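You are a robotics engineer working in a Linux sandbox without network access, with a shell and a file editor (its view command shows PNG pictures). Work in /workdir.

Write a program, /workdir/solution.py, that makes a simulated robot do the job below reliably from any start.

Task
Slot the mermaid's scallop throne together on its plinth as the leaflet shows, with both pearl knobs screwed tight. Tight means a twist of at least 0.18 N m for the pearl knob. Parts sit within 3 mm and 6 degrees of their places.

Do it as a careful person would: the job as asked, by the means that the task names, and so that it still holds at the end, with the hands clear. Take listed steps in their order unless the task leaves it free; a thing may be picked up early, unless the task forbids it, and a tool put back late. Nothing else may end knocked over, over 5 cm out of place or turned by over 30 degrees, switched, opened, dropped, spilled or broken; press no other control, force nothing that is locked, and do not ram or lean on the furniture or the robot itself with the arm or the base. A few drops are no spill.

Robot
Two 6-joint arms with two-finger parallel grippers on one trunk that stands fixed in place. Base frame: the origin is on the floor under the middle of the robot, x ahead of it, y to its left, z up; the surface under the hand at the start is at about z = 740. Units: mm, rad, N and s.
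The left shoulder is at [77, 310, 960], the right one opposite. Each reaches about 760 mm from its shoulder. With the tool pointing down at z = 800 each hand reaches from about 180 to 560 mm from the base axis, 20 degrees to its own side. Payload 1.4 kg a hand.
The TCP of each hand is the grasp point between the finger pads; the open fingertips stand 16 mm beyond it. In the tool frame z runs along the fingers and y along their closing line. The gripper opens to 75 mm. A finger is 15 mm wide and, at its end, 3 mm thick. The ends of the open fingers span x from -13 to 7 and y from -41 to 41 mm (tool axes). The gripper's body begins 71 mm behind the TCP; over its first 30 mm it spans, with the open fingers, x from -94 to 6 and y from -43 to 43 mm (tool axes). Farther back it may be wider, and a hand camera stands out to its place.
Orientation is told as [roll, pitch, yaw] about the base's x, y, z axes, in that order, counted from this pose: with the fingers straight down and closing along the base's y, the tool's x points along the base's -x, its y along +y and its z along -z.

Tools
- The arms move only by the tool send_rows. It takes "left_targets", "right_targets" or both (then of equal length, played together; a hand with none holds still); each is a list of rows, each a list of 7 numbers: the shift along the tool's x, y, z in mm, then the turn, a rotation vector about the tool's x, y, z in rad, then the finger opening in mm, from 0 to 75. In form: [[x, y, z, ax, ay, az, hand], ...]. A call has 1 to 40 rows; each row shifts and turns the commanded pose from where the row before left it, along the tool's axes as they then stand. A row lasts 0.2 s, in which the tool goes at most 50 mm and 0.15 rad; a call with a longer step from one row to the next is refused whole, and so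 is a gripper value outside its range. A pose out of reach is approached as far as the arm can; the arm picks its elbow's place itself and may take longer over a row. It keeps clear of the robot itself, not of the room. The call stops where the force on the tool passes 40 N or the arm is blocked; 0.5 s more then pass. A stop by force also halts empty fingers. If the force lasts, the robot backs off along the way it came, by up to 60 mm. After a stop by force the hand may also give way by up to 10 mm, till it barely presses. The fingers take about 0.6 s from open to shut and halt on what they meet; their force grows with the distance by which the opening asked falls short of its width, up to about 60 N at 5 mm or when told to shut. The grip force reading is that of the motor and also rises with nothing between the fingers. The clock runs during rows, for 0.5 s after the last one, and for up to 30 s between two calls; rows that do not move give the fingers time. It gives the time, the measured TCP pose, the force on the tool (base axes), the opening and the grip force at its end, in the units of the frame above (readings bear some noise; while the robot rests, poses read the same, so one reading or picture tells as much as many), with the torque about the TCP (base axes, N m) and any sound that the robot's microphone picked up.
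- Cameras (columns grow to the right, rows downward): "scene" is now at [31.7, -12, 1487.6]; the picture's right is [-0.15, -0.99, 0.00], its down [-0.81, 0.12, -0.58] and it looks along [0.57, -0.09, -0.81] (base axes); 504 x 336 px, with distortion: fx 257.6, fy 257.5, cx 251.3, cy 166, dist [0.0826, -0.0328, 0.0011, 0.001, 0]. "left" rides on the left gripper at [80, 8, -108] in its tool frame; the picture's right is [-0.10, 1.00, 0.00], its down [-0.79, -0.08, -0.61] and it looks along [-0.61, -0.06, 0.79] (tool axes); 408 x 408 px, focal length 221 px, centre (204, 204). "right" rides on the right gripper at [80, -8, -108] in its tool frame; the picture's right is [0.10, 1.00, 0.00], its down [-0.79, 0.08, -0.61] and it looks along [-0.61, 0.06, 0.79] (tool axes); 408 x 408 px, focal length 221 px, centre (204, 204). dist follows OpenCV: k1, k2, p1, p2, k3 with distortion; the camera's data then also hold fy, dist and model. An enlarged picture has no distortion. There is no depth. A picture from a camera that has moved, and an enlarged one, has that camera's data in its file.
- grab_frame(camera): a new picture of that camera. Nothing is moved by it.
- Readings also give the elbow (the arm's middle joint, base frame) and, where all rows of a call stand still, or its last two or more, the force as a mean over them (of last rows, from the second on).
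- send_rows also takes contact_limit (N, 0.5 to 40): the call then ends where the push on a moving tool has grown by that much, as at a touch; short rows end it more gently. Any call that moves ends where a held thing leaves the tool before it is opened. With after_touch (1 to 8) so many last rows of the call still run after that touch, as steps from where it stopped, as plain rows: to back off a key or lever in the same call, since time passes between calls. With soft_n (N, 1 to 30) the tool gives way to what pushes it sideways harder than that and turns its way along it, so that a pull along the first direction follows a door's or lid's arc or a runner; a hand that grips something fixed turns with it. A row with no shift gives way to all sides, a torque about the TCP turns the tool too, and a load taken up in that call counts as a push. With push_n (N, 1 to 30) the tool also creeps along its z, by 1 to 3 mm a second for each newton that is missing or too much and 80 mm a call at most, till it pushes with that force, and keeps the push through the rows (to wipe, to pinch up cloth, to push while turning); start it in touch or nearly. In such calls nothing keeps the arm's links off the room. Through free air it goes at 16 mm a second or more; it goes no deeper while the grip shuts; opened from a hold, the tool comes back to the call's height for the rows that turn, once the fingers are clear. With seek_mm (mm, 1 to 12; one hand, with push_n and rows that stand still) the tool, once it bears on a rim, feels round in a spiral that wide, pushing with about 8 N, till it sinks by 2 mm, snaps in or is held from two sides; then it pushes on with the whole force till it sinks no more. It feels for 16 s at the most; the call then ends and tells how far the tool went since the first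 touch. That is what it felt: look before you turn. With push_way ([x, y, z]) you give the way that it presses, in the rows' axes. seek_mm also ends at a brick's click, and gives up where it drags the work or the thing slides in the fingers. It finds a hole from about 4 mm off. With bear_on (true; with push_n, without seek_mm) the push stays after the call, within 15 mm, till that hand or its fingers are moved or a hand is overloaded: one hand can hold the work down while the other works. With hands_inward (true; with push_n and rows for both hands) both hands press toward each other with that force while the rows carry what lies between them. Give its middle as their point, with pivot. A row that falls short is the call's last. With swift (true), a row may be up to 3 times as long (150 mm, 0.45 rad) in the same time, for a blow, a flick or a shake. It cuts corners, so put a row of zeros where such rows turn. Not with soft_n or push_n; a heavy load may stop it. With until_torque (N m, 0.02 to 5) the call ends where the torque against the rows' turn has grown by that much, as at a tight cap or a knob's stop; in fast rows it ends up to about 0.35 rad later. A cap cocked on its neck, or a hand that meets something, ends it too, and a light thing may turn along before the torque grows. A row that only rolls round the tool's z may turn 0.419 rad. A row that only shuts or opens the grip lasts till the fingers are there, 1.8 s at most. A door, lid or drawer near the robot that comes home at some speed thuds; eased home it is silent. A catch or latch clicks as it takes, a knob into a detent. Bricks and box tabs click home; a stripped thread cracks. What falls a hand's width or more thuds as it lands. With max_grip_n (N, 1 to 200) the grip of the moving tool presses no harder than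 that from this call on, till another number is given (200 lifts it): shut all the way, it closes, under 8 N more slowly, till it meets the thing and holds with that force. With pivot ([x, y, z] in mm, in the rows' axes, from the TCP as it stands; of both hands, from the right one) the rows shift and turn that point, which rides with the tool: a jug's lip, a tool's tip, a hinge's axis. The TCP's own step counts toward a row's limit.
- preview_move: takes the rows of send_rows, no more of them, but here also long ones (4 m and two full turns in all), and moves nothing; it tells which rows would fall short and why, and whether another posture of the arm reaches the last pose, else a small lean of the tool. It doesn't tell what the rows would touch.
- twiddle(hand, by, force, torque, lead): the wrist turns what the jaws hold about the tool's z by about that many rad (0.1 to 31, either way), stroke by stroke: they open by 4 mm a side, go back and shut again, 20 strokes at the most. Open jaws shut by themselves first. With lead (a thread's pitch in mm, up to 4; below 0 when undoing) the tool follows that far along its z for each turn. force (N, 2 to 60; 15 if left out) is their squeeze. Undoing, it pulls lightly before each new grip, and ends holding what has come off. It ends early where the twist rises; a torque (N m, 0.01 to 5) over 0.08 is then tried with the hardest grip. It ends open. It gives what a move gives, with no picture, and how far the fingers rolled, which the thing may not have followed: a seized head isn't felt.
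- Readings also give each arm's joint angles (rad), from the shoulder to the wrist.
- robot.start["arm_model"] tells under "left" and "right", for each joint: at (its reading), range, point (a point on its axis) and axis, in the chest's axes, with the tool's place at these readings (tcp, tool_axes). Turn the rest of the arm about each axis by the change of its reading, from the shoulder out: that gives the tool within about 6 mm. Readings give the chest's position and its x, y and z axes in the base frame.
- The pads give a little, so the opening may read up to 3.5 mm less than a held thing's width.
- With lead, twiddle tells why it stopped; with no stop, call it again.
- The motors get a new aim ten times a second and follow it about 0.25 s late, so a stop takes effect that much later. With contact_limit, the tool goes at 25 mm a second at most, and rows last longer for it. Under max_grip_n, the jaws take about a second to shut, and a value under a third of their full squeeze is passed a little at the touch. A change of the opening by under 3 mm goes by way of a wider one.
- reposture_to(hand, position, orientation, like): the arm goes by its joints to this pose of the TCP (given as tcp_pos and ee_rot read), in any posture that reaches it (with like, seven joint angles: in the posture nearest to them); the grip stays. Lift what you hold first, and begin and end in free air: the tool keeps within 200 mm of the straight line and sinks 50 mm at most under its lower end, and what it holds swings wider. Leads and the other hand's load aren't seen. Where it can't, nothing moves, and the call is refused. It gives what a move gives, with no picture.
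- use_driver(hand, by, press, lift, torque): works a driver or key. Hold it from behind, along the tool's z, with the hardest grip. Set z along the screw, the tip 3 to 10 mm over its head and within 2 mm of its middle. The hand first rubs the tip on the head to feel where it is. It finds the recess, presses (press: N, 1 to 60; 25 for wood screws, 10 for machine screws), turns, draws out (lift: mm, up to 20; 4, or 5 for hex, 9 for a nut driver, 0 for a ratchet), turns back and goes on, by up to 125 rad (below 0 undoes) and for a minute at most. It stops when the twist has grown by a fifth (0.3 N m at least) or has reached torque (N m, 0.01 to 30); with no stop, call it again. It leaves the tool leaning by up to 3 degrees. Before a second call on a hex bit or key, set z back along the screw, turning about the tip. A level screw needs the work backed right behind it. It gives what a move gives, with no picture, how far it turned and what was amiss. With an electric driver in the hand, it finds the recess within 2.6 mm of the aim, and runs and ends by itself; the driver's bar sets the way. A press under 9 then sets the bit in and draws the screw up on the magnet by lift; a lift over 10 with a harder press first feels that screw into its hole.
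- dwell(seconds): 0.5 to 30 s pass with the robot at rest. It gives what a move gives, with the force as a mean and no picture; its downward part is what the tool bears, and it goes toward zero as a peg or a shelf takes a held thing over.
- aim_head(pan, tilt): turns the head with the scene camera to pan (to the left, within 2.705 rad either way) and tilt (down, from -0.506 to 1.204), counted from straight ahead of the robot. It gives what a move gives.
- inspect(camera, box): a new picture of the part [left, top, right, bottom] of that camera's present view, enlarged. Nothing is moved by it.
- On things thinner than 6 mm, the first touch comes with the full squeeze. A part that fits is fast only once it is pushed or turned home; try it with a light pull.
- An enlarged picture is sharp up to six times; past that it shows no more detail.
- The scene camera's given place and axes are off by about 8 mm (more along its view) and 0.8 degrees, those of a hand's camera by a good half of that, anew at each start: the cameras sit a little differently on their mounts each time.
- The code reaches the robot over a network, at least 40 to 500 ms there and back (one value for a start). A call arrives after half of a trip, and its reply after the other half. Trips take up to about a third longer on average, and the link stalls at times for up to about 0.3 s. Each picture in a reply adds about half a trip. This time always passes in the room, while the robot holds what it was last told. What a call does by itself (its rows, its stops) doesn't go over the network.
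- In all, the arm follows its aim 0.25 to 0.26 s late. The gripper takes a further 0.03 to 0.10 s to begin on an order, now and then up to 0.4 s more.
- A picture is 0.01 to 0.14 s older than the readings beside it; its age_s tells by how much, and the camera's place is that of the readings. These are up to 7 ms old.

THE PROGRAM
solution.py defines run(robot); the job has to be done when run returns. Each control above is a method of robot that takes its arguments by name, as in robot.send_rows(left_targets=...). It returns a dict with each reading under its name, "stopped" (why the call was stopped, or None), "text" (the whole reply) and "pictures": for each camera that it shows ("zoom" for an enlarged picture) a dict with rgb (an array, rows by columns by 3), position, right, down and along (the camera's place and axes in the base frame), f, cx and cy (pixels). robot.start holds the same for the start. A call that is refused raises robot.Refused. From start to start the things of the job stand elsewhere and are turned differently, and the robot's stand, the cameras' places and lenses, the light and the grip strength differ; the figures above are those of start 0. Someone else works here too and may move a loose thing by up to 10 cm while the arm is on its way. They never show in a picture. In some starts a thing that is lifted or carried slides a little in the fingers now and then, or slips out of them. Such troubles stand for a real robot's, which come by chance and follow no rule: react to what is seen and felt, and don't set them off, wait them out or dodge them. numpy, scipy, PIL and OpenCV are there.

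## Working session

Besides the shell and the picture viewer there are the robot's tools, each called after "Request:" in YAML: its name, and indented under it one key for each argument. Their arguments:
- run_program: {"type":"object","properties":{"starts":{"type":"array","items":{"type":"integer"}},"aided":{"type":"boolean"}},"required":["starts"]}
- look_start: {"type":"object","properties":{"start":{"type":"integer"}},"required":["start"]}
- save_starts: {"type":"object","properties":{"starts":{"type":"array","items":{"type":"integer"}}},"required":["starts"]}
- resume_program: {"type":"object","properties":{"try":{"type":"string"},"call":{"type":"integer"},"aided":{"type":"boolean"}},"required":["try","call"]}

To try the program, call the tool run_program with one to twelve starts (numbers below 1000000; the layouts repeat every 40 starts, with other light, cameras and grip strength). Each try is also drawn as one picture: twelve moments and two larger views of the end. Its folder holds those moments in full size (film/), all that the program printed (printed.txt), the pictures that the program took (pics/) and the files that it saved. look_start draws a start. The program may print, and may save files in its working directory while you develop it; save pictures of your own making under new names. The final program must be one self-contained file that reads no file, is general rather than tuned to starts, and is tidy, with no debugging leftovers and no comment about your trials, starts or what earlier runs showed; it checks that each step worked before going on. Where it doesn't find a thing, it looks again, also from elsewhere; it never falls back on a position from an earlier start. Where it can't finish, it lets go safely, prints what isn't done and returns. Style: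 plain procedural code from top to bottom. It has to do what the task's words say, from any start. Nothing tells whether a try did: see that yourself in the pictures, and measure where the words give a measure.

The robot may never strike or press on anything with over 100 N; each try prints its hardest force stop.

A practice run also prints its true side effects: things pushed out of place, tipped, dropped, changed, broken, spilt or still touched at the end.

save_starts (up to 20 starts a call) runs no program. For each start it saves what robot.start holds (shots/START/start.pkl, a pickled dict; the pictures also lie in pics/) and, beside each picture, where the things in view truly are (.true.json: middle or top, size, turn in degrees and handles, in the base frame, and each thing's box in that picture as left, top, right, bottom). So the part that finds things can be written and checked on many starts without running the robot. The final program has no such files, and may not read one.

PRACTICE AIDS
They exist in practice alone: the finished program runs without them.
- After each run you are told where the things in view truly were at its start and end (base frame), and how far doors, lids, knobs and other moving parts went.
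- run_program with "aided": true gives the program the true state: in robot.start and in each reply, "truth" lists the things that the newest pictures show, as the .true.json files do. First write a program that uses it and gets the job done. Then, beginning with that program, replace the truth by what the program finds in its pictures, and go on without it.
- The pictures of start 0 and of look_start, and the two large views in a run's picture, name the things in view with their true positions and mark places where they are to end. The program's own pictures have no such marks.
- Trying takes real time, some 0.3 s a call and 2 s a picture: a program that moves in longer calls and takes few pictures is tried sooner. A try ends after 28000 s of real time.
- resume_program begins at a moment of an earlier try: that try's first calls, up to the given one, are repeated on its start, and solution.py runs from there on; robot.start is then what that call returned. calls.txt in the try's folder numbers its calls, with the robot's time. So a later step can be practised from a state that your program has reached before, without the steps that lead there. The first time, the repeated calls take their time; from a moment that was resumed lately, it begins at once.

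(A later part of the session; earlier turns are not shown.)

```bash
cd /workdir && cat src/h_sight.py src/i_plan.py
```

```text
# ---------------------------------------------------------------- looking with the hands' cameras

FINGER_OUTLINE = ((-43.3, 39.3, -29.5), (-29.4, 38.6, -12.8), (-17.3, 37.8, .7), (-5.2, 37.8, 14.5), (1.7, 37.7, 14.4),
                  (5.5, 38.4, 15.8), (6, 40.6, 14.1), (5.7, 43, 1.8), (5.9, 45.3, -11.7), (6.3, 47.3, -17.7),
                  (6.3, 53.2, -31.5), (6.5, 60, -48.4))
FIRM_UP_TO = {'rib rack': 35}  # higher up, the ribs lean this way and that in their holes


def camera_mount(hand, picture):
    """Where a hand's camera sits on the tool, from its picture of the open fingers."""
    side = SIDES[hand]
    nominal = frame(79.6, -7.9 * side, -107.9, -37.75, 0, 90 - 5.6 * side)
    outlines = np.array(FINGER_OUTLINE[::-1]), np.array(FINGER_OUTLINE) * (1, -1, 1)
    edges = [edge(a, b, (1, 0, 0), (1, 0, 0), RIM, np.linalg.norm(a - b) / 4) for points in outlines
             for a, b in zip(points, points[1:])]
    view = make_view(picture['rgb'], nominal, picture['f'], picture['cx'], picture['cy'])
    pose = locate([view], dict(edges=np.vstack(edges), planes=[]), np.eye(4), (8, 8, 8, .5, .5, .5), [[]],
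                  12, (0,), (-12, -6, 0, 6, 12))[0]
    return inv(pose) @ nominal


def hand_view(hand, points, least=.3):
    return enlarged(hand, tool_pose(hand) @ ARMS[hand]['mount'], ARMS[hand]['lens'], points, least)


def spot(name, points):
    """Finds a board anew with the head camera, if enough of it shows; returns the view."""
    view, form, hiding = head_view(points), whole(name), blockers(family(name))
    if edge_pixels(view, seen_edges(view, form, place(name), hiding), place(name))[3].sum() > 60:
        pose, shares, _ = locate([view], form, place(name), ON_TABLE, [hiding], 14, (-3, 0, 3))
        if shares[0] < SURE:
            raise Trouble(f'the {name} is not where it was')
        put(name, flat(pose), None)
    return view


def sight(hand, names, points):
    """Finds boards with the hand's camera and learns from them where the hand truly is.

    Returns the view and whether it showed them.
    """
    view, anchor = hand_view(hand, points), place(names[0])
    form = joined([(whole(name), inv(anchor) @ place(name)) for name in names])
    hiding = [blockers([member for name in names for member in family(name)])]
    firm = dict(form, edges=form['edges'][form['edges'][:, 2] < FIRM_UP_TO.get(names[0], np.inf)])
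    searches = [(14, (-3, 0, 3), (-6, 0, 6)), (50, (-8, -4, 0, 4, 8), (-25, -12, 0, 12, 25))]
    for search in searches[not ARMS[hand]['sightings']:]:
        pose = locate([view], form, anchor, FREE, hiding, *search)[0]
        for _ in range(2):
            pose, shares, spread = locate([view], firm, pose, FREE, hiding)
        if shares[0] > .5 and spread[3:].max() < .8:
            view['pose'] = anchor @ inv(pose) @ view['pose']
            learn_error(hand, view['pose'] @ inv(ARMS[hand]['mount']))
            return view, True
    return view, False


def study(hand, name, points):
    """The hand's and the head's view of a part of a board, which agree on where it is."""
    from_head = spot(name, points)
    from_hand, seen = sight(hand, [name], points)
    if not seen:
        raise Trouble(f'the {hand} camera does not find the {name}')
    return [from_hand, from_head]


def remeasure(name, views, spread, reach=5):
    """Measures how a thing lies on its holder; tells whether the views bear it out."""
    pose, shares, _ = locate(views, form_of(name), place(name), spread, [blockers([name])] * len(views), reach)
    if shares.max() > .4:
        put(name, pose, THINGS[name]['on'])
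    return shares.max() > .4


# The ways in which a thing may slide between the pads, in the tool's axes; a ball shows only the first of them.
SLIDES = np.array([frame(x, 0, z, pitch=pitch) for x, z, pitch in product(range(-8, 9), range(-8, 9), range(-12, 13))])
BALL_SLIDES = np.array([frame(x) for x in range(-8, 9)])


def in_hand(hand, name, views):
    """Measures how a thing lies in the fingers; returns the share of its edges that each view bears out."""
    tool, hiding = tool_pose(hand), blockers([name])
    slides, free = (BALL_SLIDES, np.array([1, 1, .02, .01, .01, .01])) if name in KNOBS else (SLIDES, np.ones(6))
    form = joined([(form_of(name), THINGS[name]['pose'])])
    edge_sets = [seen_edges(view, form, tool, hiding) for view in views]
    counts = [len(edges) for edges in edge_sets]
    votes = sum(support(view, edges, tool @ slides) for view, edges in zip(views, edge_sets))
    pose, shares, _ = refine(views, edge_sets, tool, tool, free * (.7, .5, .7, .5, .7, .5))
    slid = tool @ slides[votes.argmax()]
    moved, moved_shares, _ = refine(views, edge_sets, slid, slid, free * (1.5, .5, 1.5, .5, 1.5, .5))
    if (moved_shares - shares) @ counts > .03 * sum(counts):
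        pose, shares = moved, moved_shares
    put(name, pose @ THINGS[name]['pose'], hand)
    return shares


# ---------------------------------------------------------------- how things are held and where they go

PAD = 8.
RIBS = (('purple 1', 3), ('purple 2', -3), ('orange 1', 2), ('orange 2', -2), ('yellow 1', 1), ('yellow 2', -1), ('pink 1', 0))
IN_PLATE_RACK = {name: frame(0, y, 8) for name, y in zip(('rail 1', 'rail 2', 'panel 1', 'panel 2'), ROWS)}
IN_RIB_RACK = {name: frame(x, y, 22.3, pitch=2 * (name != 'pink 1')) for name, x, y in (
    ('purple 1', -75, -63), ('orange 2', -75, -21), ('pink 1', -75, 21), ('orange 1', -75, 63),
    ('yellow 2', 25, -63), ('purple 2', 25, 21), ('yellow 1', 25, 63))}
KNOBS = ('knob 1', 'knob 2')

# The places on the plinth, in the leaflet's order; a part fits each of its places in any of the ways listed.
PLACES = {'panel 1': [frame(-45, 0, 10, yaw=yaw) for yaw in (90, -90)],
          'panel 2': [frame(45, 0, 10, yaw=yaw) for yaw in (90, -90)],
          'rail 1': [frame(0, 28, 50, yaw=yaw) for yaw in (0, 180)],
          'rail 2': [frame(0, -28, 50, yaw=yaw) for yaw in (0, 180)],
          'seat': [frame(z=80)],
          **{name: [frame(*post, 87, yaw=yaw) for yaw in range(0, 360, 20)] for name, post in zip(KNOBS, POSTS)},
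          **{name: [frame(21 * k, 40, 103, yaw=yaw) for yaw, fits in ((0, k >= 0), (180, k <= 0)) if fits] for name, k in RIBS},
          'cushion': [frame(0, -8, 87, yaw=yaw) for yaw in (0, 180)]}


def pinches(x, y, z, tilts, yaws=(0, 180)):
    """Poses of the tool with the middle of its pads at a point."""
    return [frame(x, y, z, pitch=tilt, yaw=yaw) @ DOWN @ frame(z=-PAD) for tilt in tilts for yaw in yaws]


def tilt_of(pose):
    return np.degrees(np.arccos(np.clip(-np.array(pose)[..., 2, 2], -1, 1)))


GRIPS = dict(panel=pinches(0, 0, 59, range(-30, 31, 10)), rail=pinches(0, 0, 21, range(-30, 31, 10)),
             seat=pinches(0, 40, 18, range(-20, 21, 10)),
             knob=pinches(0, 0, 11.5, (0,), range(0, 360, 15)), cushion=pinches(0, 0, 13, (0, -15, 15)),
             **{colour: pinches(x + 2 * np.sin(np.radians(lean)), 0, z + 2, range(-40, 41, 5))
                for colour, (x, z, _, _, lean) in HEADS.items()})
FAR_GRIPS = dict(knob=GRIPS['knob'] + pinches(0, 0, 13, (25, 15, -15, -25, -35), range(0, 360, 15)),
                 cushion=[grip for x in (0, -22, 22) for grip in pinches(x, 0, 13, (15, 0, -15, -25, -35, -45))])
HANDLES = {'yellow 2': pinches(13, 0, 48, range(-30, 31, 15)), 'pink 1': pinches(0, 0, 52, range(-30, 31, 15)),
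           'rail 1': GRIPS['rail']}
THICKNESS = dict(seat=22, knob=26, cushion=54)
OPENINGS = dict(seat=44, knob=48, cushion=75)


def kind_of(name):
    return THINGS[name]['kind']


def later(name):
    return list(PLACES)[list(PLACES).index(name) + 1:]


def places_of(name):
    """A part's places on the plinth; those on the seat go by where the seat has come to lie."""
    if THINGS['seat']['on'] == 'plinth' and name in later(KNOBS[-1]):
        return [THINGS['seat']['pose'] @ inv(PLACES['seat'][0]) @ goal for goal in PLACES[name]]
    return PLACES[name]


def leaning(name, goal):
    """The cushion goes down with its front edge first, so that the fingers keep clear of the ribs."""
    if name != 'cushion':
        return np.eye(4)
    front = -goal[1, 1]
    return frame(y=25 * front) @ frame(roll=-12 * front) @ frame(y=-25 * front)


def thickness(name):
    return THICKNESS.get(kind_of(name), 6)


def open_for(name):
    return OPENINGS.get(kind_of(name), 20)


def jaws_room(pose, opening, room):
    """How clear the gripper is at a pose and on its way down to it."""
    form = (claw if opening < 25 else gripper)(round(opening))
    return min(over_table(form, pose) + 3, *[clearance(form, frame(z=rise) @ pose, room, 8.) for rise in (0, 20, 45)])


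def best_grip(name, grips, goals=(), start=None, room=None, hands=SIDES):
    """The merit, hand, grip and goal that give the most reach and room at a thing's place and at one of its goals."""
    start, room = place(name) if start is None else start, room or obstacles(family(name))
    grips, options = np.array(grips), []
    for hand in hands:
        near = reach(hand, frame(z=20) @ start @ grips)
        for goal in list(goals) or [None]:
            far = near if goal is None else np.minimum(near, reach(hand, frame(z=30) @ goal @ grips))
            options += [(min(spare, 35) + .02 * spare - tilt_of(grip) ** 2 / 110, hand, grip, goal)
                        for spare, grip in zip(far, grips) if spare > 6]
    best = None
    for merit, hand, grip, goal in sorted(options, key=lambda option: -option[0]):
        if best and merit < best[0]:
            break
        gaps = [jaws_room(start @ grip, open_for(name), room)]
        if goal is not None and gaps[0] > 1:
            gaps.append(jaws_room(goal @ grip, thickness(name) + 7, room))
        merit -= 3 * sum(6 - min(room_left, 6) for room_left in gaps)
        if min(gaps) > 1 and (not best or merit > best[0]):
            best = merit, hand, grip, goal
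    return best


# ---------------------------------------------------------------- where to build

@lru_cache
def ground_plan(kind):
    """The corners and the sides of a shape as seen from above."""
    hull = ConvexHull(np.vstack(SHAPES[kind]['solids'])[:, :2])
    return np.c_[hull.points[hull.vertices], np.zeros(len(hull.vertices)), np.ones(len(hull.vertices))].T, hull.equations


def apart(name, poses, other_name, other_pose):
    """The gap on the table between a thing at each of the poses and another thing."""
    (corners, sides), (other_corners, other_sides) = ground_plan(kind_of(name)), ground_plan(kind_of(other_name))
    poses = inv(other_pose) @ np.array(poses)
    return np.maximum((other_sides @ (poses @ corners)[..., (0, 1, 3), :]).min(-1).max(-1),
                      (sides @ (np.linalg.inv(poses) @ other_corners)[..., (0, 1, 3), :]).min(-1).max(-1))


def beyond_table(name, poses):
    return (ROBOT['table'] @ (np.array(poses) @ ground_plan(kind_of(name))[0])[..., (0, 1, 3), :]).max((-1, -2))


def on_table(*skip):
    return [name for name, thing in THINGS.items() if thing['on'] is None and name not in skip]


def slide_path(start, goal, count=6, bend=1):
    """A board's poses from start to goal; it goes sideways and turns near the robot (bend 1) or far from it (-1)."""
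    (x, y), turn = (goal - start)[:2, 3], wrap(heading(goal) - heading(start))
    shares = np.arange(1, count + 1) / count
    early, late = 1 - (1 - shares) ** 1.45, shares ** 1.45
    ahead, aside = (early, late) if x * bend < 0 else (late, early)
    return [frame(x * a, y * b) @ start @ frame(yaw=turn * b) for a, b in zip(ahead, aside)]


def tow_path(start, goal, post, count):
    """The plinth's poses while one post is led to its place.

    The plinth trails behind the post, and the pads' friction can turn it only a little more or less than that.
    """
    pin, poses = frame(*post), [start]
    for wanted in slide_path(start @ pin, goal @ pin, count):
        now = poses[-1] @ pin
        x, y = (inv(now) @ wanted)[:2, 3]
        trail, hold = np.degrees((post[0] * y - post[1] * x, 28 * np.hypot(x, y))) / 20000
        turn = np.clip(wrap(heading(goal) - heading(now)), trail - hold, trail + hold)
        poses.append(frame(*wanted[:3, 3], yaw=heading(now) + turn) @ inv(pin))
    return poses[1:]


def path_of(name, goal, bend=1):
    """A board's poses on its way to a goal; the plinth is towed by its posts in turn."""
    if name != 'plinth':
        return slide_path(place(name), goal, bend=bend)
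    poses = [place(name)]
    for post, count in zip(POSTS * 2, (4, 2, 1)):
        poses += tow_path(poses[-1], goal, post, count)
    return poses[1:]


def cramp(name, paths, others):
    """By how many mm a board's paths come too near to other things, given with their poses."""
    worst = np.zeros(len(paths))
    for other_name, pose in others:
        wanted = np.minimum(apart(name, place(name), other_name, pose) + np.linspace(-3, 12, paths.shape[1]), 18)
        worst = np.maximum(worst, (wanted - apart(name, paths, other_name, pose)).max(-1))
    return worst


def ease(hand, poses, grips):
    """How comfortable each grip is on a thing at each of the poses."""
    spare = reach(hand, np.array(poses)[:, None] @ np.array(grips))
    return (np.minimum(spare, 40) - tilt_of(grips) ** 2 / 110).astype(np.float32)


def merits(plinths, racks, names):
    """For each pair of places of the plinth and the rib rack, the comfort of the steps, mainly of the hardest."""
    steps = []
    for name in names:
        grips, best = GRIPS[kind_of(name)], np.full((len(plinths), len(racks)), -999, np.float32)
        if name in IN_RIB_RACK:
            room = [obstacle(form_of(rib), place(rib)) for rib in later(name) if rib in IN_RIB_RACK]
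        else:
            room = obstacles([*BOARDS, *PLACES])
        if kind_of(name) not in FAR_GRIPS:
            grips = [grip for grip in grips if jaws_room(place(name) @ grip, open_for(name), room) > 2] or grips
        for hand in SIDES:
            there = np.max([ease(hand, frame(z=30) @ plinths @ goal @ leaning(name, goal), grips)
                            for goal in PLACES[name][:2]], 0)
            if name in IN_RIB_RACK:
                here = ease(hand, frame(z=20) @ racks @ IN_RIB_RACK[name], grips)
            else:
                here = ease(hand, [frame(z=20) @ place(name)], grips) + (999 if kind_of(name) in FAR_GRIPS else 10)
            for k in range(len(grips)):
                np.maximum(best, np.minimum(there[:, k, None], here[:, k]), out=best)
        steps.append(best)
    hardest = np.min(steps, 0)
    return hardest - 1.5 * (14 - hardest).clip(0) + np.mean(steps, 0) - 40


def choices(name, goals, fixed, bend=1):
    """Those of a board's goals that lie on the table and have a way to them, their paths and their costs."""
    start = place(name)
    goals = np.array([start, *goals])
    goals = goals[beyond_table(name, goals) < max(30, beyond_table(name, start) + 1)]
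    paths = np.array([path_of(name, goal, bend) for goal in goals])
    costs = 2 * cramp(name, paths, [(other_name, place(other_name)) for other_name in fixed])
    costs += np.minimum(2 * cramp(name, paths, [('cushion', place('cushion'))]), 12)
    costs[0] = -4
    costs += .15 * beyond_table(name, goals).clip(0) + np.array([gap(start, goal) for goal in goals]) @ (.03, .16)
    return goals[costs < 40], paths[costs < 40], costs[costs < 40]


def homes():
    """Places of the rib rack that count as its first one."""
    return np.array([frame(x, y) @ ROBOT['rack home'] @ frame(yaw=turn) for x in range(-36, 1, 12)
                     for y in range(-24, 37, 12) for turn in range(-24, 25, 8) if np.hypot(x, y) < 39])


def home_costs(racks):
    """How far from home each place of the rib rack is, and how awkward it is to take the last rib there."""
    away = np.array([gap(ROBOT['rack home'], rack) for rack in racks])
    last = frame(z=20) @ racks @ IN_RIB_RACK['pink 1']
    easy = np.max([ease(hand, last, GRIPS['pink']).max(1) for hand in SIDES], 0)
    return 25 - easy.clip(None, 25) + away @ (.2, .2) + 999 * (away > (40, 25)).any(1)


def plan_places():
    """Where to draw the rib rack and then the plinth, so that the arms reach all that they have to."""
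    x, y, yaw = *place('rib rack')[:2, 3], heading(place('rib rack'))
    fixed = on_table('rib rack', 'plinth', 'cushion', *KNOBS)
    racks, _, rack_costs = choices('rib rack', [frame(x - near, y + left, TABLE, yaw=yaw + turn) for near in range(15, 196, 15)
                                                for left in range(-150, 76, 15) for turn in range(-24, 37, 12)], fixed + ['plinth'])
    plinths, paths, costs = choices('plinth', [frame(x, y, TABLE, yaw=yaw) for x in range(290, 480, 12)
                                               for y in range(-240, 60, 12) for yaw in range(-110, -9, 10)], fixed)
    costs += np.min([cost + 2 * (20 - apart('plinth', plinths, 'rib rack', home)).clip(0)
                     for home, cost in zip(homes(), home_costs(homes()))], 0)
    costs += [.22 * max(0, heading(plinth) + 55) for plinth in plinths]  # the head should see the ribs' faces
    score = merits(paths[:, -1], racks, PLACES) - costs[:, None] - rack_costs
    best = -np.inf, None, None
    for k in np.argsort(-score.max(0)):
        better = np.nonzero(score[:, k] > best[0])[0]
        if len(better):
            total = score[better, k] - 2 * cramp('plinth', paths[better], [('rib rack', racks[k])])
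            best = max(best, (total.max(), plinths[better[total.argmax()]], racks[k]), key=lambda plan: plan[0])
    return best[1:]


def way_home():
    """A place near the rib rack's first one from which the last rib can still be taken, and the bend of the way to it."""
    options = []
    for bend in (1, -1):
        goals, _, costs = choices('rib rack', homes(), on_table('rib rack', 'cushion'), bend)
        costs += home_costs(goals) - merits(place('plinth')[None], goals, ['pink 1'])[0].clip(None, 0) / 2
        options.append((costs.min(), goals[costs.argmin()], bend))
    return min(options, key=lambda option: option[0])[1:]


def nearer_plate_rack():
    """Where the plate rack should stand: where it does, or a little nearer if its last panel is hard to reach."""
    goals = [frame(x, y) @ place('plate rack') @ frame(yaw=turn) for x in (-24, -36) for y in (-12, 0, 12) for turn in (-10, 0, 10)]
    goals, _, costs = choices('plate rack', goals, on_table('plate rack', 'cushion'))
    easy = ease('right', frame(z=20) @ goals @ IN_PLATE_RACK['panel 2'], pinches(0, 0, 59, (-10, 0, 10))).max(1)
    return goals[(easy.clip(None, 20) - costs).argmax()]
```

```bash
cd /workdir && cat src/j_handle.py src/k_fit.py
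```

```text
# ---------------------------------------------------------------- taking things up and moving them about the table

PLAY = np.array([8, 8, 0, 0, 0, .12])


def approach(hand, name, grip_pose, opening=None):
    """Brings the open fingers round a thing, which is found anew from just above."""
    holder, kind = THINGS[name]['on'], kind_of(name)
    park(other(hand))
    ARMS[hand]['opening'] = opening or open_for(name)
    rise = np.vstack(form_of(name)['solids'])[:, 2].max() - grip_pose[2, 3] + 42
    travel(hand, frame(z=rise) @ place(name) @ grip_pose)
    if holder:
        remeasure(name, study(hand, holder, surround(holder, 10)), (3, .5, .3, 2, 2, 1))
    elif name in BOARDS:
        study(hand, name, surround(name, 15))
    else:
        sight(hand, loose_boards(), surround(name, 250))
        if not remeasure(name, [hand_view(hand, surround(name, 25))], ON_TABLE[:5] + (10 * (kind != 'knob'),), 18):
            ROBOT['empty spots'].append(place(name))
            raise Trouble(f'the {name} is not where it was')
    pose = place(name) @ grip_pose
    glide(hand, frame(z=rise - 22) @ pose)
    settle(hand, frame(z=rise - 26) @ pose, 2.5, 2)
    glide(hand, pose, 6)
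    settle(hand, pose)
    if gap(tool_pose(hand), pose)[0] > 5:
        raise Trouble(f'the fingers do not get round the {name}')


def holds(hand, name):
    return -4 < width(hand) - thickness(name) < 2.5


def take(hand, name, grip_pose):
    """Grips a thing and lifts it clear of its holder."""
    approach(hand, name, grip_pose)
    holder, sag = THINGS[name]['on'], lag(hand)
    grip(hand, 0)
    if not holds(hand, name):
        raise Trouble(f'the grip on the {name} failed')
    slid = to_step(inv(tool_pose(hand)) @ place(name) @ grip_pose) * (1, 0, 1, 0, 1, 0)
    THINGS[name].update(on=hand, pose=from_step(slid) @ inv(grip_pose))
    if holder:
        draw_out(hand, name, holder, sag)
    else:
        lift(hand, 32, 5)


def draw_out(hand, name, rack, sag):
    """Sets a gripped part upright in its rack and draws it out; a part that jams would take the rack along."""
    square = heading(place(rack)) + 90 * round((heading(place(name)) - heading(place(rack))) / 90)
    upright, held = frame(*place(name)[:3, 3], yaw=square), inv(tool_pose(hand)) @ place(rack)
    for _ in range(3):
        bring(hand, name, upright, sag=sag)
        wiggle(hand, name, upright, (0, 0, 0), sag, 3, rise=36)
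        if place(name)[2, 3] > upright[2, 3] + 27:
            return
        view, hiding = hand_view(hand, surround(rack, 10)), [blockers(family(rack))]
        stayed, followed = (locate([view], whole(rack), pose, (2, 2, 2, 3, 3, 3), hiding, 5)[1][0]
                            for pose in (place(rack), tool_pose(hand) @ held))
        if followed < stayed + .05:
            return
    bring(hand, name, upright, sag=sag)
    let_go(hand, name, rack, sag)
    raise Trouble(f'the {name} sticks in the {rack}')


def bring(hand, name, pose, stride=6., force=(0, 0, 0), point=(0, 0, 0), sag=None):
    """Aims to bring a held thing to a pose, and to press there with a force (N, base axes) at a point of it."""
    aim = nudged(as_read(hand, pose @ inv(THINGS[name]['pose'])), lag(hand) if sag is None else sag)
    play(hand, line(ARMS[hand]['aim'], pressing(hand, aim, np.array(force), carry(pose, point)), stride))
    if not holds(hand, name):
        raise Trouble(f'the {name} has slipped out of the fingers')


def tilted(point, to, roll=0., pitch=0., yaw=0.):
    """A part's pose, from its place, that is turned and has a point of it at another."""
    return frame(*to, roll, pitch, yaw) @ frame(*-np.array(point, float))


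def wiggle(hand, name, pose, point, sag, rounds, push=0., rise=0.):
    """Rocks a part a little about a point, while pressing it down or drawing it up."""
    aims, count = [], 6 * rounds
    for k, angle in enumerate(np.arange(count + 1) * np.pi / 3):
        size = min(1, (count - k) / 3)
        rocked = pose @ tilted(point, point, size * np.sin(angle), size * np.cos(angle), .8 * size * np.sin(angle / 2))
        aim = nudged(as_read(hand, frame(z=rise * k / count) @ rocked @ inv(THINGS[name]['pose'])), sag)
        aim = pressing(hand, aim, -push * min(1, (k + 2) / 6) * UP, carry(pose, point))
        aims += line((aims or [ARMS[hand]['aim']])[-1], aim, 10)
    play(hand, aims)


def draw_off(hand, opening):
    grip(hand, opening)
    lift(hand, 45)


def let_go(hand, name, holder, sag):
    """Unloads the arm, opens the fingers a little and draws them up off the thing."""
    bring(hand, name, place(name), sag=sag)
    put(name, place(name), holder)
    draw_off(hand, thickness(name) + (12 if name == 'cushion' else 8))


def drag(name, path_to, handle, grips):
    """Slides a board by a handle, a thing that stands in it or the board's own post; path_to gives so many poses of its way."""
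    end = path_to(6)[-1]
    option = best_grip(handle, grips, [end @ inv(place(name)) @ place(handle)], room=obstacles([handle]))
    if not option:
        raise Trouble(f'no hand can draw the {name}')
    _, hand, grip_pose, _ = option
    approach(hand, handle, grip_pose)
    sag = lag(hand)
    grip(hand, 0)
    if not holds(hand, handle):
        raise Trouble(f'the grip on the {handle} failed')
    held = inv(place(name)) @ tool_pose(hand)
    tools = [pose @ held for pose in [place(name)] + path_to(int(max(np.array(gap(place(name), end)) / (8, 2.5))) + 2)]
    pull, aims = 7. if name == 'plinth' else 2.5, []
    for k, (before, tool) in enumerate(zip(tools, tools[1:])):
        way = (tool - before)[:3, 3]
        force = pull * min(1, (k + 1) / 3) * way / np.linalg.norm(way)
        aims += line((aims or [ARMS[hand]['aim']])[-1], pressing(hand, nudged(as_read(hand, tool), sag), force, tool[:3, 3]), 20)
    play(hand, aims)
    for _ in range(2):
        shift(hand, between(tool_pose(hand), tools[-1]) * (.8, .8, 0, 0, 0, .8), 5)
    relax(hand)
    put(name, flat(tool_pose(hand) @ inv(held)), None)
    grip(hand, open_for(handle))
    lift(hand, 85, 8)
    park(hand)
    find_board(name)


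def find_board(name):
    """Finds a board in full view that may have shifted and turned a good deal."""
    view, hiding, start = head_view(surround(name, 50)), [blockers(family(name))], place(name)
    fits = [locate([view], whole(name), start @ frame(yaw=turn), ON_TABLE, hiding, 45, (-3, 0, 3)) for turn in range(-27, 28, 9)]
    pose, shares, _ = max(fits, key=lambda fit: fit[1][0])
    if shares[0] < SURE:
        raise Trouble(f'the {name} is not where it should be')
    put(name, flat(pose), None)


def draw_rack(name, goal, handle, slack=(10, 6), bend=1):
    """Draws a rack to within slack (mm, degrees) of a goal; each pull goes on by the handle's play."""
    play_left = between(place(name), goal).clip(-PLAY, PLAY) * .7
    for _ in range(3):
        if (np.array(gap(place(name), goal)) < slack).all():
            return
        target = nudged(goal, play_left)
        drag(name, lambda count: slide_path(place(name), target, count, bend), handle, HANDLES[handle])
        play_left = between(place(name), target).clip(-PLAY, PLAY)
    if (np.array(gap(place(name), goal)) > 2 * np.array(slack)).any():
        raise Trouble(f'the {name} does not follow')


def draw_plinth(goal):
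    """Tows the plinth to a goal, by its posts in turn; the fingers twist on the post the way that it has to turn."""
    for post in POSTS * 2:
        pin = frame(*post)
        if gap(place('plinth') @ pin, goal @ pin)[0] > 18:
            twist = np.clip(wrap(heading(goal) - heading(tow_path(place('plinth'), goal, post, 6)[-1])), -12, 12)
            drag('plinth', lambda count: [pose @ pin @ frame(yaw=twist * (k + 1) / count) @ inv(pin)
                                          for k, pose in enumerate(tow_path(place('plinth'), goal, post, count))],
                 'plinth', pinches(*post, 56, (0, -15, -25, -35), range(0, 360, 15)))


def outlook(name, plinth, rack):
    """The obstacles as they will stand when it is a loose thing's turn."""
    earlier = [part for part in PLACES if name in later(part)]
    moved = [(form_of('plinth'), plinth)] + [(form_of(part), plinth @ PLACES[part][0]) for part in earlier]
    moved.append((form_of('rib rack'), place('rib rack')) if name == 'cushion' else (whole('rib rack'), rack))
    return obstacles([*earlier, name, 'plinth', *family('rib rack')]) + [obstacle(*part) for part in moved]


def final_grip(name, start, plinth, room):
    """The best grip for taking a part from start to its place; a knob needs a wrist with room to turn there."""
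    hands = [hand for hand in SIDES if name not in KNOBS or stroke_of(hand, name, plinth, room)[0] >= 40]
    goals = [plinth @ goal @ leaning(name, goal) for goal in places_of(name)]
    return best_grip(name, GRIPS[kind_of(name)], goals, start, room, hands)


def lies_well(name, pose, plinth, room):
    option = final_grip(name, pose, plinth, room)
    return bool(option) and option[0] > 10


def stow(name, plinth, rack):
    """If need be, moves a loose thing out of the boards' ways, or to where a hand can take it up upright at its turn."""
    start, now, then = place(name), obstacles([name]), outlook(name, plinth, rack)
    swept = [(board, pose) for board, goal in (('plinth', plinth), ('rib rack', rack))
             for pose in path_of(board, goal) if gap(place(board), goal)[0] > 1]
    in_the_way = any(apart(name, start, board, pose) < min(apart(name, start, board, place(board)) - 4, 14) for board, pose in swept)
    if not in_the_way and lies_well(name, start, plinth, then):
        return
    grips = [grip for grip in FAR_GRIPS[kind_of(name)] if max(reach(hand, [frame(z=20) @ start @ grip])[0] for hand in SIDES) > 6
             and jaws_room(start @ grip, open_for(name), now) > 1]
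    spots = np.array([frame(x, y, TABLE) for x in range(240, 600, 20) for y in range(-460, 420, 20)])
    spots = spots[beyond_table(name, spots) < -15]
    others = swept + [(thing, place(thing)) for thing in on_table(name)] + [('rib rack', ROBOT['rack home'])]
    gaps = np.min([apart(name, spots, *thing) for thing in others], 0).clip(None, 60)
    spare = np.max([reach(hand, spots @ GRIPS['knob'][0]) for hand in SIDES], 0).clip(None, 60)
    order = np.argsort(.04 * np.linalg.norm((spots - start)[:, :3, 3], axis=1) - gaps - .3 * spare)
    option, weighed = None, 0
    for k in order[gaps[order] > 12]:
        goals = [spots[k] @ frame(yaw=heading(start) + turn) for turn in (0, 30, -30, 60, -60, 90, -90)]
        goals = [goal for goal in goals if beyond_table(name, goal) < -10 and min(apart(name, goal, *thing) for thing in others) > 18]
        move = goals and grips and best_grip(name, grips, goals, room=now)
        if move and lies_well(name, move[3], plinth, then):
            option = move
            break
        option, weighed = option or (in_the_way and move), weighed + bool(move)
        if weighed > 15:
            break
    if option:
        _, hand, grip_pose, THINGS[name]['spot'] = option
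        take(hand, name, grip_pose)
        set_down(hand, name)
    elif in_the_way:
        raise Trouble(f'there is no place for the {name}')


def set_down(hand, name):
    goal = THINGS[name]['spot']
    travel(hand, frame(z=35) @ goal @ inv(THINGS[name]['pose']))
    sight(hand, loose_boards(), carry(goal, block(-250, 250, -250, 250, 0, 50)))
    bring(hand, name, frame(z=10) @ goal)
    sag = lag(hand)
    bring(hand, name, goal, 3, (0, 0, -2.5), sag=sag)
    let_go(hand, name, None, sag)
    put(name, flat(place(name)), None)
    THINGS[name]['spot'] = None


# ---------------------------------------------------------------- fitting the parts
# The joints are too soft and sticky to hit a slot outright. So a part goes in tilted: its lowest corner lands in the
# opening, is pushed against the opening's sides, and only then is the part set upright and pressed home.

def gauge(hand, name, goal):
    """Measures a held part against the plinth and what stands on it."""
    solids = np.vstack(form_of(name)['solids'])
    box = block(*np.c_[np.minimum(solids.min(0) - 15, (-70, -55, 0)), np.maximum(solids.max(0) + 10, (70, 55, 0))].ravel())
    points = np.vstack([carry(pose, box) for pose in (place(name), place('plinth') @ goal)])
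    from_head = spot('plinth', points)
    from_hand, seen = sight(hand, ['plinth'], points)
    if in_hand(hand, name, [from_hand, from_head] if seen else [from_hand]).max() < .35:
        raise Trouble(f'the {name} is not seen in the fingers')
    if not seen:
        pose, shares, _ = locate([from_head], form_of(name), place(name), (2, 2, 1.5, .7, .7, .7), [blockers([name])], 8)
        if shares[0] > .5:
            learn_error(hand, pose @ inv(THINGS[name]['pose']))


def stage(pose, force, allowed=None, stride=3.):
    """A pose for a part, the force at its leading point, the miss that is allowed there, and the mm a row."""
    return pose, force, allowed, stride


def corner_stages(half, foot, depth, pitch, push, x, y):
    """For a foot that goes into a closed slot, with its corner at the signs x and y first."""
    point, corner = (half * x, 3 * y, foot), np.array([(half + .4) * x, 3.4 * y, foot + depth])

    def pose(along, across, z, share=1.):
        return tilted(point, corner - (along * x, across * y, -z), -8 * y * share, pitch * x * share)

    return point, [stage(pose(4.5, 3.4, 0), (0, 0, -2)), stage(pose(4.5, 0, -1), (0, 2.5 * y, -2), 5),
                   stage(pose(0, 0, -4), (push * x, 1.2 * y, -2), 5), stage(pose(0, 0, -7, 0), (x, y, -3), 4)]


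def rail_stages(x, y):
    """For a rail, which drops into the panels' notches and is then slid slowly to and fro till its own notches catch."""
    point = (0, 3 * y, 0)
    return point, [stage(tilted(point, (-2 * x, 0, 30), -8 * y), (0, 0, -3)),
                   stage(tilted(point, (-2 * x, 3.4 * y, 29), -8 * y), (0, 2 * y, -3), 12),
                   stage(tilted(point, (-2 * x, 3 * y, 15)), (0, 0, -2), 6),
                   *[stage(tilted(point, (5 * way, 3 * y, 13)), (2.7 * way, 0, -4), None, 1.) for way in (x, -x, x, -x)],
                   stage(tilted(point, (0, 3 * y, 4)), (0, 0, -2), 8)]


def seat_stages(x):
    """For the seat, whose holes catch on the front of the posts' tips."""
    point, rise = (0, POSTS[0][1], 0), POST_TOP - 80
    return point, [stage(tilted(point, (0, point[1] - 3, rise), 8), (0, 0, -2)),
                   stage(tilted(point, (0, point[1], rise - 1), 8), (.8 * x, 2.5, -2), 5),
                   stage(tilted(point, (0, point[1], rise - 3), 6), (-.8 * x, 2, -2), 5),
                   stage(tilted(point, (0, point[1], rise - 8)), (0, .5, -2), 4)]


def knob_stages(x):
    """For a knob, whose bore catches on the side of the post's tip."""
    point, rise = (0, 0, 0), POST_TOP - 87
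    return point, [stage(tilted(point, (-4 * x, 0, rise + .5), 0, -10 * x), (0, 0, -2)),
                   stage(tilted(point, (x, 0, rise - 1), 0, -10 * x), (2 * x, 0, -2), 9),
                   stage(tilted(point, (0, 0, rise - 4)), (.5 * x, 0, -3), 3.5)]


def ways_in(name, goal):
    """The ways to fit a part: each a leading point of it and a list of stages."""
    kind, signs = kind_of(name), list(product((-1, 1), (-1, 1)))
    if kind == 'panel':
        return [corner_stages(45, 0, 10, 3, 3, x, y) for x, y in signs]
    if kind == 'rail':
        return [rail_stages(x, -np.sign(goal[1, 3] * goal[1, 1])) for x in (-1, 1)]
    if kind in ('seat', 'knob'):
        return [(seat_stages if kind == 'seat' else knob_stages)(x) for x in (-1, 1)]
    return [corner_stages(6, -TENON, TENON, 5, 2, x, y) for x, y in signs if x < 0 or kind == 'pink']


def comfort(hand, name, goal, way, room):
    tools = [place('plinth') @ goal @ pose @ inv(THINGS[name]['pose']) for pose, *_ in way[1]]
    return (min(reach(hand, [frame(z=15) @ tool for tool in tools]).min(), 30)
            + 4 * min(clearance(claw(6), tool, room, 6.) for tool in tools))


def miss_of(name, goal):
    """The shift (mm) and the turn (degrees) of a part from its place."""
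    step = to_step(inv(place('plinth') @ goal) @ place(name))
    return step[:3], np.degrees(step[3:])


def press_home(hand, name, goal, sag):
    """Presses a part that has entered all the way down; tells whether it got there."""
    wiggle(hand, name, place('plinth') @ goal, (0, 0, -TENON * (name in IN_RIB_RACK)), sag, 2, push=6)
    if miss_of(name, goal)[0][2] > 4:
        return False
    gauge(hand, name, goal)
    x, y, z = miss_of(name, goal)[0]
    return max(abs(x), abs(y)) < 3 and -7 < z < 2.5


def insert(hand, name, goal, finish):
    """Works a held part into its place, trying one way after the other; returns the arm's sag there."""
    room = obstacles([name])
    ways = sorted(ways_in(name, goal), key=lambda way: -comfort(hand, name, goal, way, room))
    best = comfort(hand, name, goal, ways[0], room)
    ways = [way for way in ways if comfort(hand, name, goal, way, room) > best - 15]
    travel(hand, frame(z=32) @ place('plinth') @ goal @ ways[0][1][0][0] @ inv(THINGS[name]['pose']))
    gauge(hand, name, goal)
    for point, stages in (ways * 6)[:6]:
        bring(hand, name, frame(z=18) @ place('plinth') @ goal @ stages[0][0])
        bring(hand, name, frame(z=9) @ place('plinth') @ goal @ stages[0][0])
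        gauge(hand, name, goal)
        home = place('plinth') @ goal
        for rise in (5, 3.5):
            bring(hand, name, frame(z=rise) @ home @ stages[0][0])
        sag = lag(hand)
        for pose, force, allowed, stride in stages:
            if carry(inv(home) @ place(name), point)[2] > carry(pose, point)[2] - 3:
                bring(hand, name, home @ pose, stride, home[:3, :3] @ force, point, sag)
                x, y, z = carry(inv(home) @ place(name), point) - carry(pose, point)
                if allowed and max(abs(x), abs(y), z - 1) > allowed:
                    break
        else:
            if finish(hand, name, goal, sag):
                return sag
        bring(hand, name, place(name), sag=sag)
        shift(hand, (0, 0, 12 + (stages[0][0] - inv(home) @ place(name))[2, 3]), 4)
    raise Trouble(f'the {name} does not go in')


def measure_place(hand, name, goal):
    """How far (mm, degrees) a part that has been let go is from its place; a hand over it may help to see that."""
    put(name, place('plinth') @ goal, None)
    points = surround(name, 45)
    views = [spot('plinth', points)]
    if hand:
        from_hand, seen = sight(hand, ['plinth'], points)
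        views = [from_hand] * seen + views
    put(name, place('plinth') @ goal, 'plinth')
    if not (remeasure(name, views, (9, 9, .5, .5, .5, 6), 12) if name == 'cushion' else remeasure(name, views, (2,) * 6)):
        raise Trouble(f'the {name} is not seen in its place')
    return np.linalg.norm(miss_of(name, goal), axis=1)


def check_place(hand, name, goal):
    if (measure_place(hand, name, goal) > (2.6, 5.5)).any():
        raise Trouble(f'the {name} is not quite in its place')
```

```bash
cd /workdir && cat src/l_start.py src/m_knob.py src/n_job.py
```

```text
# ---------------------------------------------------------------- finding out where things are

LOOKOUTS = (('left', 330, 120), ('right', 330, -170), ('left', 470, 200), ('right', 470, -120), ('right', 330, -380),
            ('left', 330, 330))


def find_boards(chart):
    """Finds the boards that stand on the table, unless they are still where they were."""
    for name in loose_boards():
        pose, shares, _ = locate([chart], whole(name), place(name), ON_TABLE, [[]])
        if shares[0] < SURE + .1:
            pose, shares, _ = max((pose, shares, None), board_on_map(chart, name), key=lambda fit: fit[1][0])
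        if shares[0] < SURE - .15:
            raise Trouble(f'the {name} is not found')
        put(name, pose, None)


def hand_map(hand, x, y):
    """A map of the table as a hand's camera sees it from above a point."""
    travel(hand, pointing((x, y, 990), 0, 8))
    chart = map_from([sight(hand, loose_boards(), layers(oblong(x, y, 900, 900), TABLE))[0]])
    chart['image'][covered(chart, [], 3)] = 0
    park(hand)
    return chart


def find_loose(chart):
    """Finds the cushion and the knobs that have yet to be fitted; what the head can't see, the hands look for."""
    loose = [name for name in (*KNOBS, 'cushion') if name not in THINGS or THINGS[name]['on'] is None]
    count, cushion, knobs = len(set(loose) & set(KNOBS)), None, []

    def doubtful(pose):
        return any(gap(pose, empty)[0] < 12 for empty in ROBOT['empty spots'])

    for lookout in (None, *LOOKOUTS):
        chart = hand_map(*lookout) if lookout else chart
        cushion = cushion_on_map(chart) if cushion is None else cushion
        knobs += [pose for pose in knobs_on_map(chart) if all(gap(pose, known)[0] > 30 for known in knobs)]
        if sum(not doubtful(pose) for pose in knobs) >= count and (cushion is not None or 'cushion' not in loose):
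            break
    knobs = sorted(sorted(knobs, key=doubtful)[:count], key=lambda pose: -pose[1, 3])
    for name, pose in zip(loose, knobs + [None] * (count - len(knobs)) + [cushion]):
        if pose is None:
            raise Trouble(f'the {name} is not found')
        THINGS[name] = dict(kind=name.split()[0], on=None, pose=pose)


def survey(pan):
    """Finds all things with the head turned to pan, and learns where the hands truly are."""
    THINGS.clear()
    for hand in SIDES:
        ARMS[hand]['sightings'] = []
        park(hand)
    act('aim_head', pan=pan, tilt=1.)
    ROBOT['lens'] = ROBOT['controls'].grab_frame(camera='scene')['pictures']['scene']
    ROBOT['head'] = camera_pose(ROBOT['lens'])
    for name in BOARDS:
        THINGS[name] = dict(kind=name, on=None, pose=np.eye(4))
    for holder, parts in (('plate rack', IN_PLATE_RACK), ('rib rack', IN_RIB_RACK)):
        THINGS.update({name: dict(kind=name[:-2], on=holder, pose=pose) for name, pose in parts.items()})
    chart = table_map()
    for name in BOARDS:
        pose, shares, _ = board_on_map(chart, name)
        if shares[0] < SURE - .15:
            raise Trouble(f'the {name} is not found')
        put(name, pose, None)
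    chart['pose'] = level_head() @ chart['pose']
    ROBOT['rack home'] = place('rib rack')
    find_loose(chart)
    note_clutter(chart)
    for hand, name in (('right', 'plinth'), ('left', 'rib rack')):
        middle = place(name)[:3, 3]
        way = outward(hand, middle)
        travel(hand, pointing(middle - 90 * way + 200 * UP, np.degrees(np.arctan2(way[1], way[0])), 20))
        if not sight(hand, [name], surround(name, 40))[1]:
            raise Trouble(f'the {hand} camera does not find the {name}')
        park(hand)


def set_up(robot):
    """Calibrates the hands' cameras and surveys the table, if need be with the head turned another way."""
    ROBOT.update({'controls': robot, 'reply': robot.start, 'empty spots': []})
    for hand in SIDES:
        picture = robot.start['pictures'][hand]
        ARMS[hand] = dict(aim=read_pose(hand), opening=75, sightings=[], mount=camera_mount(hand, picture), lens=picture)
    for pan in (-.15, -.3, 0.):
        try:
            return survey(pan)
        except Trouble as trouble:
            print(f'Trouble: {trouble}')
    raise Trouble('not all things are found')


def back_off(hand):
    """Takes a hand up from its work, with what it holds; a thing that it has lost counts as lying under it."""
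    relax(hand)
    for name in family(hand)[1:]:
        if not holds(hand, name):
            put(name, flat(place(name)), None)
    if tool_pose(hand)[2, 3] < 1000:
        draw_off(hand, 0 if family(hand)[1:] else np.clip(width(hand) + 10, 20, 75))
    park(hand)


def look_again():
    """Clears the view and finds all things on the table anew."""
    for hand in SIDES:
        back_off(hand)
    chart = table_map()
    find_boards(chart)
    find_loose(chart)
    for name in on_table():
        if kind_of(name) in (*HEADS, 'panel', 'rail'):
            raise Trouble(f'the {name} has been dropped')
    for hand in SIDES:
        for name in family(hand)[1:]:
            if THINGS[name].get('spot') is not None:
                set_down(hand, name)


# ---------------------------------------------------------------- screwing the knobs on

KNOB_GRIP = GRIPS['knob'][0]
FREE_TURNS = 5.3
WIND_UP = 2.6  # degrees, about 0.3 N m beyond the wrist's friction


def stroke_of(hand, name, plinth, room):
    """Half of the wrist's longest stroke round a knob's place, in degrees, and that place turned to its middle."""
    goals = [PLACES[name][0] @ frame(yaw=-turn) for turn in range(0, 360, 10)]
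    tools = plinth @ np.array(goals) @ KNOB_GRIP
    fine = [spare > 16 and clearance(gripper(40), tool, room, 3.) >= 3
            for tool, spare in zip(frame(z=5) @ tools, reach(hand, frame(z=20) @ tools))]
    runs = [(fine[first:] + fine + [False]).index(False) for first in range(len(goals))]
    half = 5 * (max(runs) - 1)
    return half, goals[np.argmax(runs)] @ frame(yaw=-half)


def roll(hand, tool, start, end, sag, stride, push=0., **options):
    """Rolls the tool about its axis from start to end degrees, stride degrees a row; tells whether it got there."""
    aims = []
    for angle in np.linspace(start, end, int(abs(end - start) / stride) + 2):
        pose = tool @ frame(yaw=angle)
        aims.append(pressing(hand, nudged(as_read(hand, pose), sag), -push * UP, pose[:3, 3]))
    return play(hand, line(ARMS[hand]['aim'], aims[0], 6) + aims[1:], **options)


def start_thread(hand, name, goal, sag):
    """Turns a knob that sits on its post's tip by one stroke; tells whether it then withstands a pull."""
    roll(hand, frame(z=6) @ place('plinth') @ goal @ inv(THINGS[name]['pose']), 0, THINGS[name]['stroke'], sag, 8, 3)
    low = place(name)
    bring(hand, name, frame(z=3) @ low, 3, (0, 0, 4), sag=sag)
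    if place(name)[2, 3] - low[2, 3] < 5:
        return True
    shift(hand, (0, 0, 10))
    return False


def roll_of(hand, tool):
    return wrap(heading(tool) - heading(tool_pose(hand)))


def close_on(hand, name, tool, angle, force):
    """Opens the fingers, rolls them round a knob to an angle and shuts them on it; returns the arm's sag there."""
    grip(hand, 42)
    roll(hand, tool, roll_of(hand, tool), angle, lag(hand) * (.5, .5, .5, 0, 0, 0), 16, swift=True)
    settle(hand, tool @ frame(yaw=angle), 2., 2)
    sag = lag(hand)
    grip(hand, 0, force)
    if not holds(hand, name):
        raise Trouble(f'the {name} is not on its post')
    return sag


def set_on(hand, name):
    """Sets a held knob on its post and starts its thread."""
    THINGS[name]['pose'][:3, :3] = inv(KNOB_GRIP)[:3, :3]
    THINGS[name]['stroke'], goal = stroke_of(hand, name, place('plinth'), obstacles([name]))
    sag = insert(hand, name, goal, start_thread)
    bring(hand, name, place(name), sag=sag)
    put(name, frame(z=1) @ place('plinth') @ goal, 'plinth')
    THINGS[name]['to turn'] = FREE_TURNS * 360 - THINGS[name]['stroke']


def come_to(name):
    """Brings the handier hand round a knob on its post; returns it, the middle of its stroke and half of that stroke."""
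    strokes = {hand: stroke_of(hand, name, place('plinth'), obstacles([name])) for hand in SIDES}
    there = {hand: gap(tool_pose(hand), place(name) @ KNOB_GRIP)[0] < 12 for hand in SIDES}
    hand = max(SIDES, key=lambda side: strokes[side][0] + 15 * there[side])
    half, THINGS[name]['pose'] = strokes[hand]
    if half < 20:
        raise Trouble(f'no hand can turn the {name}')
    if not there[hand]:
        if there[other(hand)]:
            draw_off(other(hand), 42)
        approach(hand, name, KNOB_GRIP)
    return hand, THINGS[name]['pose'], half


def run_down(name):
    """Turns a knob down till it's just clear of the seat, which one knob alone would tip."""
    hand, goal, half = come_to(name)
    tool, count = frame(z=2) @ place('plinth') @ goal @ KNOB_GRIP, int(np.ceil(THINGS[name]['to turn'] / half / 2))
    half = THINGS[name]['to turn'] / count / 2
    for _ in range(count):
        sag = close_on(hand, name, tool, -half, 10)
        roll(hand, tool, -half, half, sag, 16, swift=True)
        THINGS[name]['to turn'] -= 2 * half
    draw_off(hand, 42)


def twist_home(hand, name, tool, half):
    """One stroke in small steps with the hardest grip; tells whether the knob withstood the full twist."""
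    sag, angle, step, firm = close_on(hand, name, tool, -half, 200), -half, 2.5, 0
    while angle < half - step:
        roll(hand, tool, angle, angle + step, sag, 5)
        angle += step
        wound = -np.degrees(lag(hand)[5])
        firm = firm + 1 if wound > WIND_UP else 0
        if firm == 2:
            break
        step = np.interp(wound, (1.2, 1.8, WIND_UP), (8, 3, .7))
    relax(hand)
    return firm == 2


def tighten(name):
    """Tightens a knob; the twist shows in how far the soft wrist winds up."""
    hand, goal, half = come_to(name)
    for _ in range(6):
        if twist_home(hand, name, frame(z=2) @ place('plinth') @ goal @ KNOB_GRIP, half):
            return draw_off(hand, 42)
        spot('plinth', surround('plinth', 30))
    raise Trouble(f'the {name} does not get tight')


# ---------------------------------------------------------------- the job

def lay_cushion(hand, goal):
    """Lays the cushion on the seat, front edge first."""
    name, leant = 'cushion', goal @ leaning('cushion', goal)
    travel(hand, frame(z=45) @ place('plinth') @ leant @ inv(THINGS[name]['pose']))
    for rise in (22, 9):
        bring(hand, name, frame(z=rise) @ place('plinth') @ leant)
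        gauge(hand, name, goal)
    for rise in (5, 3.5):
        bring(hand, name, frame(z=rise) @ place('plinth') @ leant)
    settle(hand, frame(z=2) @ place('plinth') @ leant @ inv(THINGS[name]['pose']), 1.)
    sag = lag(hand)
    bring(hand, name, frame(z=-2) @ place(name), 3, (0, 0, -1.5), sag=sag)
    let_go(hand, name, 'plinth', sag)
    try:
        measure_place(hand, name, goal)
    except Trouble:
        put(name, flat(place(name)), None)
        raise


def centre_cushion():
    """Where the cushion lies a little off its place, shuts the fingers lightly on it and slides it over."""
    name, goal = 'cushion', THINGS['cushion']['goal']
    grips = frame(z=9.5) @ frame(roll=10 * goal[1, 1]) @ frame(z=-7.5) @ np.array(GRIPS[name])
    options = [(ease(hand, [frame(z=30) @ place(name)], [pose])[0, 0] - gap(tool_pose(hand), place(name) @ pose)[0] / 20, hand, pose)
               for hand in SIDES for pose in grips]
    _, hand, grip_pose = max(options, key=lambda option: option[0])
    aim = goal
    for limit in (1.5, 1.7, 2., 2.3, 2.6):
        if (np.linalg.norm(miss_of(name, goal), axis=1) < (limit, 4)).all():
            return
        approach(hand, name, grip_pose, 63)
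        grip(hand, 0, 6)
        settle(hand, place('plinth') @ aim @ grip_pose, .7, 4)
        draw_off(hand, 63)
        measure_place(hand, name, goal)
        aim = aim @ frame(*-.6 * miss_of(name, goal)[0][:2].clip(-3, 3))
    raise Trouble('the cushion is not quite in its place')


def fit(name):
    """Takes a part from where it is and fits it."""
    if kind_of(name) in FAR_GRIPS and THINGS[name]['on'] is None:
        lay_ready(name)
    hand = THINGS[name]['on']
    if hand not in SIDES:
        option = final_grip(name, place(name), place('plinth'), obstacles([name]))
        if not option:
            raise Trouble(f'no hand can fit the {name}')
        _, hand, grip_pose, target = option
        THINGS[name]['goal'] = min(places_of(name), key=lambda pose: gap(place('plinth') @ pose, target)[1])
        take(hand, name, grip_pose)
    goal = THINGS[name]['goal']
    if name in KNOBS:
        set_on(hand, name)
    elif name == 'cushion':
        lay_cushion(hand, goal)
    else:
        let_go(hand, name, 'plinth', insert(hand, name, goal, press_home))
        check_place(hand, name, goal)


def arrange():
    """Draws the racks and the plinth to where the arms can work at them, and clears their ways first."""
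    draw_rack('plate rack', nearer_plate_rack(), 'rail 1')
    plinth, rack = plan_places()
    for name in (*KNOBS, 'cushion'):
        stow(name, plinth, rack)
    draw_rack('rib rack', rack, 'yellow 2')
    draw_plinth(plinth)


def lay_ready(name):
    stow(name, place('plinth'), place('rib rack'))


def return_rack():
    """Draws the rib rack back to about where it stood, by its last rib."""
    goal, bend = way_home()
    draw_rack('rib rack', goal, 'pink 1', np.minimum((12, 8), (46, 28) - np.array(gap(ROBOT['rack home'], goal))), bend)


def check_seat():
    """Measures where the tightening has left the plinth and the seat."""
    for hand in SIDES:
        park(hand)
    find_board('plinth')
    check_place(None, 'seat', PLACES['seat'][0])


def check_throne():
    """Takes the hands away and makes sure that the parts on the seat are still in their places."""
    for hand in SIDES:
        park(hand)
    find_board('plinth')
    view = head_view(surround('plinth', 10))
    for name in later(KNOBS[-1]):
        if not remeasure(name, [view], (1,) * 6) or (np.linalg.norm(miss_of(name, THINGS[name]['goal']), axis=1) > (3, 6)).any():
            print(f'The {name} may be out of its place.')


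STEPS = [(arrange,), (lay_ready, 'cushion'), *[(fit, name) for name in ('panel 1', 'panel 2', 'rail 1', 'rail 2', 'seat')],
         *[(step, name) for name in KNOBS for step in (fit, run_down)], *[(tighten, name) for name in (KNOBS[1], *KNOBS)],
         (check_seat,), *[(fit, name) for name, _ in RIBS[:-1]], (return_rack,), (fit, 'pink 1'), (fit, 'cushion'),
         (centre_cushion,), (check_throne,)]


def persist(step, *names):
    """Does a step; where it goes wrong, looks at the table again and has another go."""
    for attempt in range(5):
        try:
            if attempt:
                look_again()
            return step(*names)
        except Exception as trouble:
            print(f'Trouble: {trouble}')
    raise Trouble('the attempts are used up')
```

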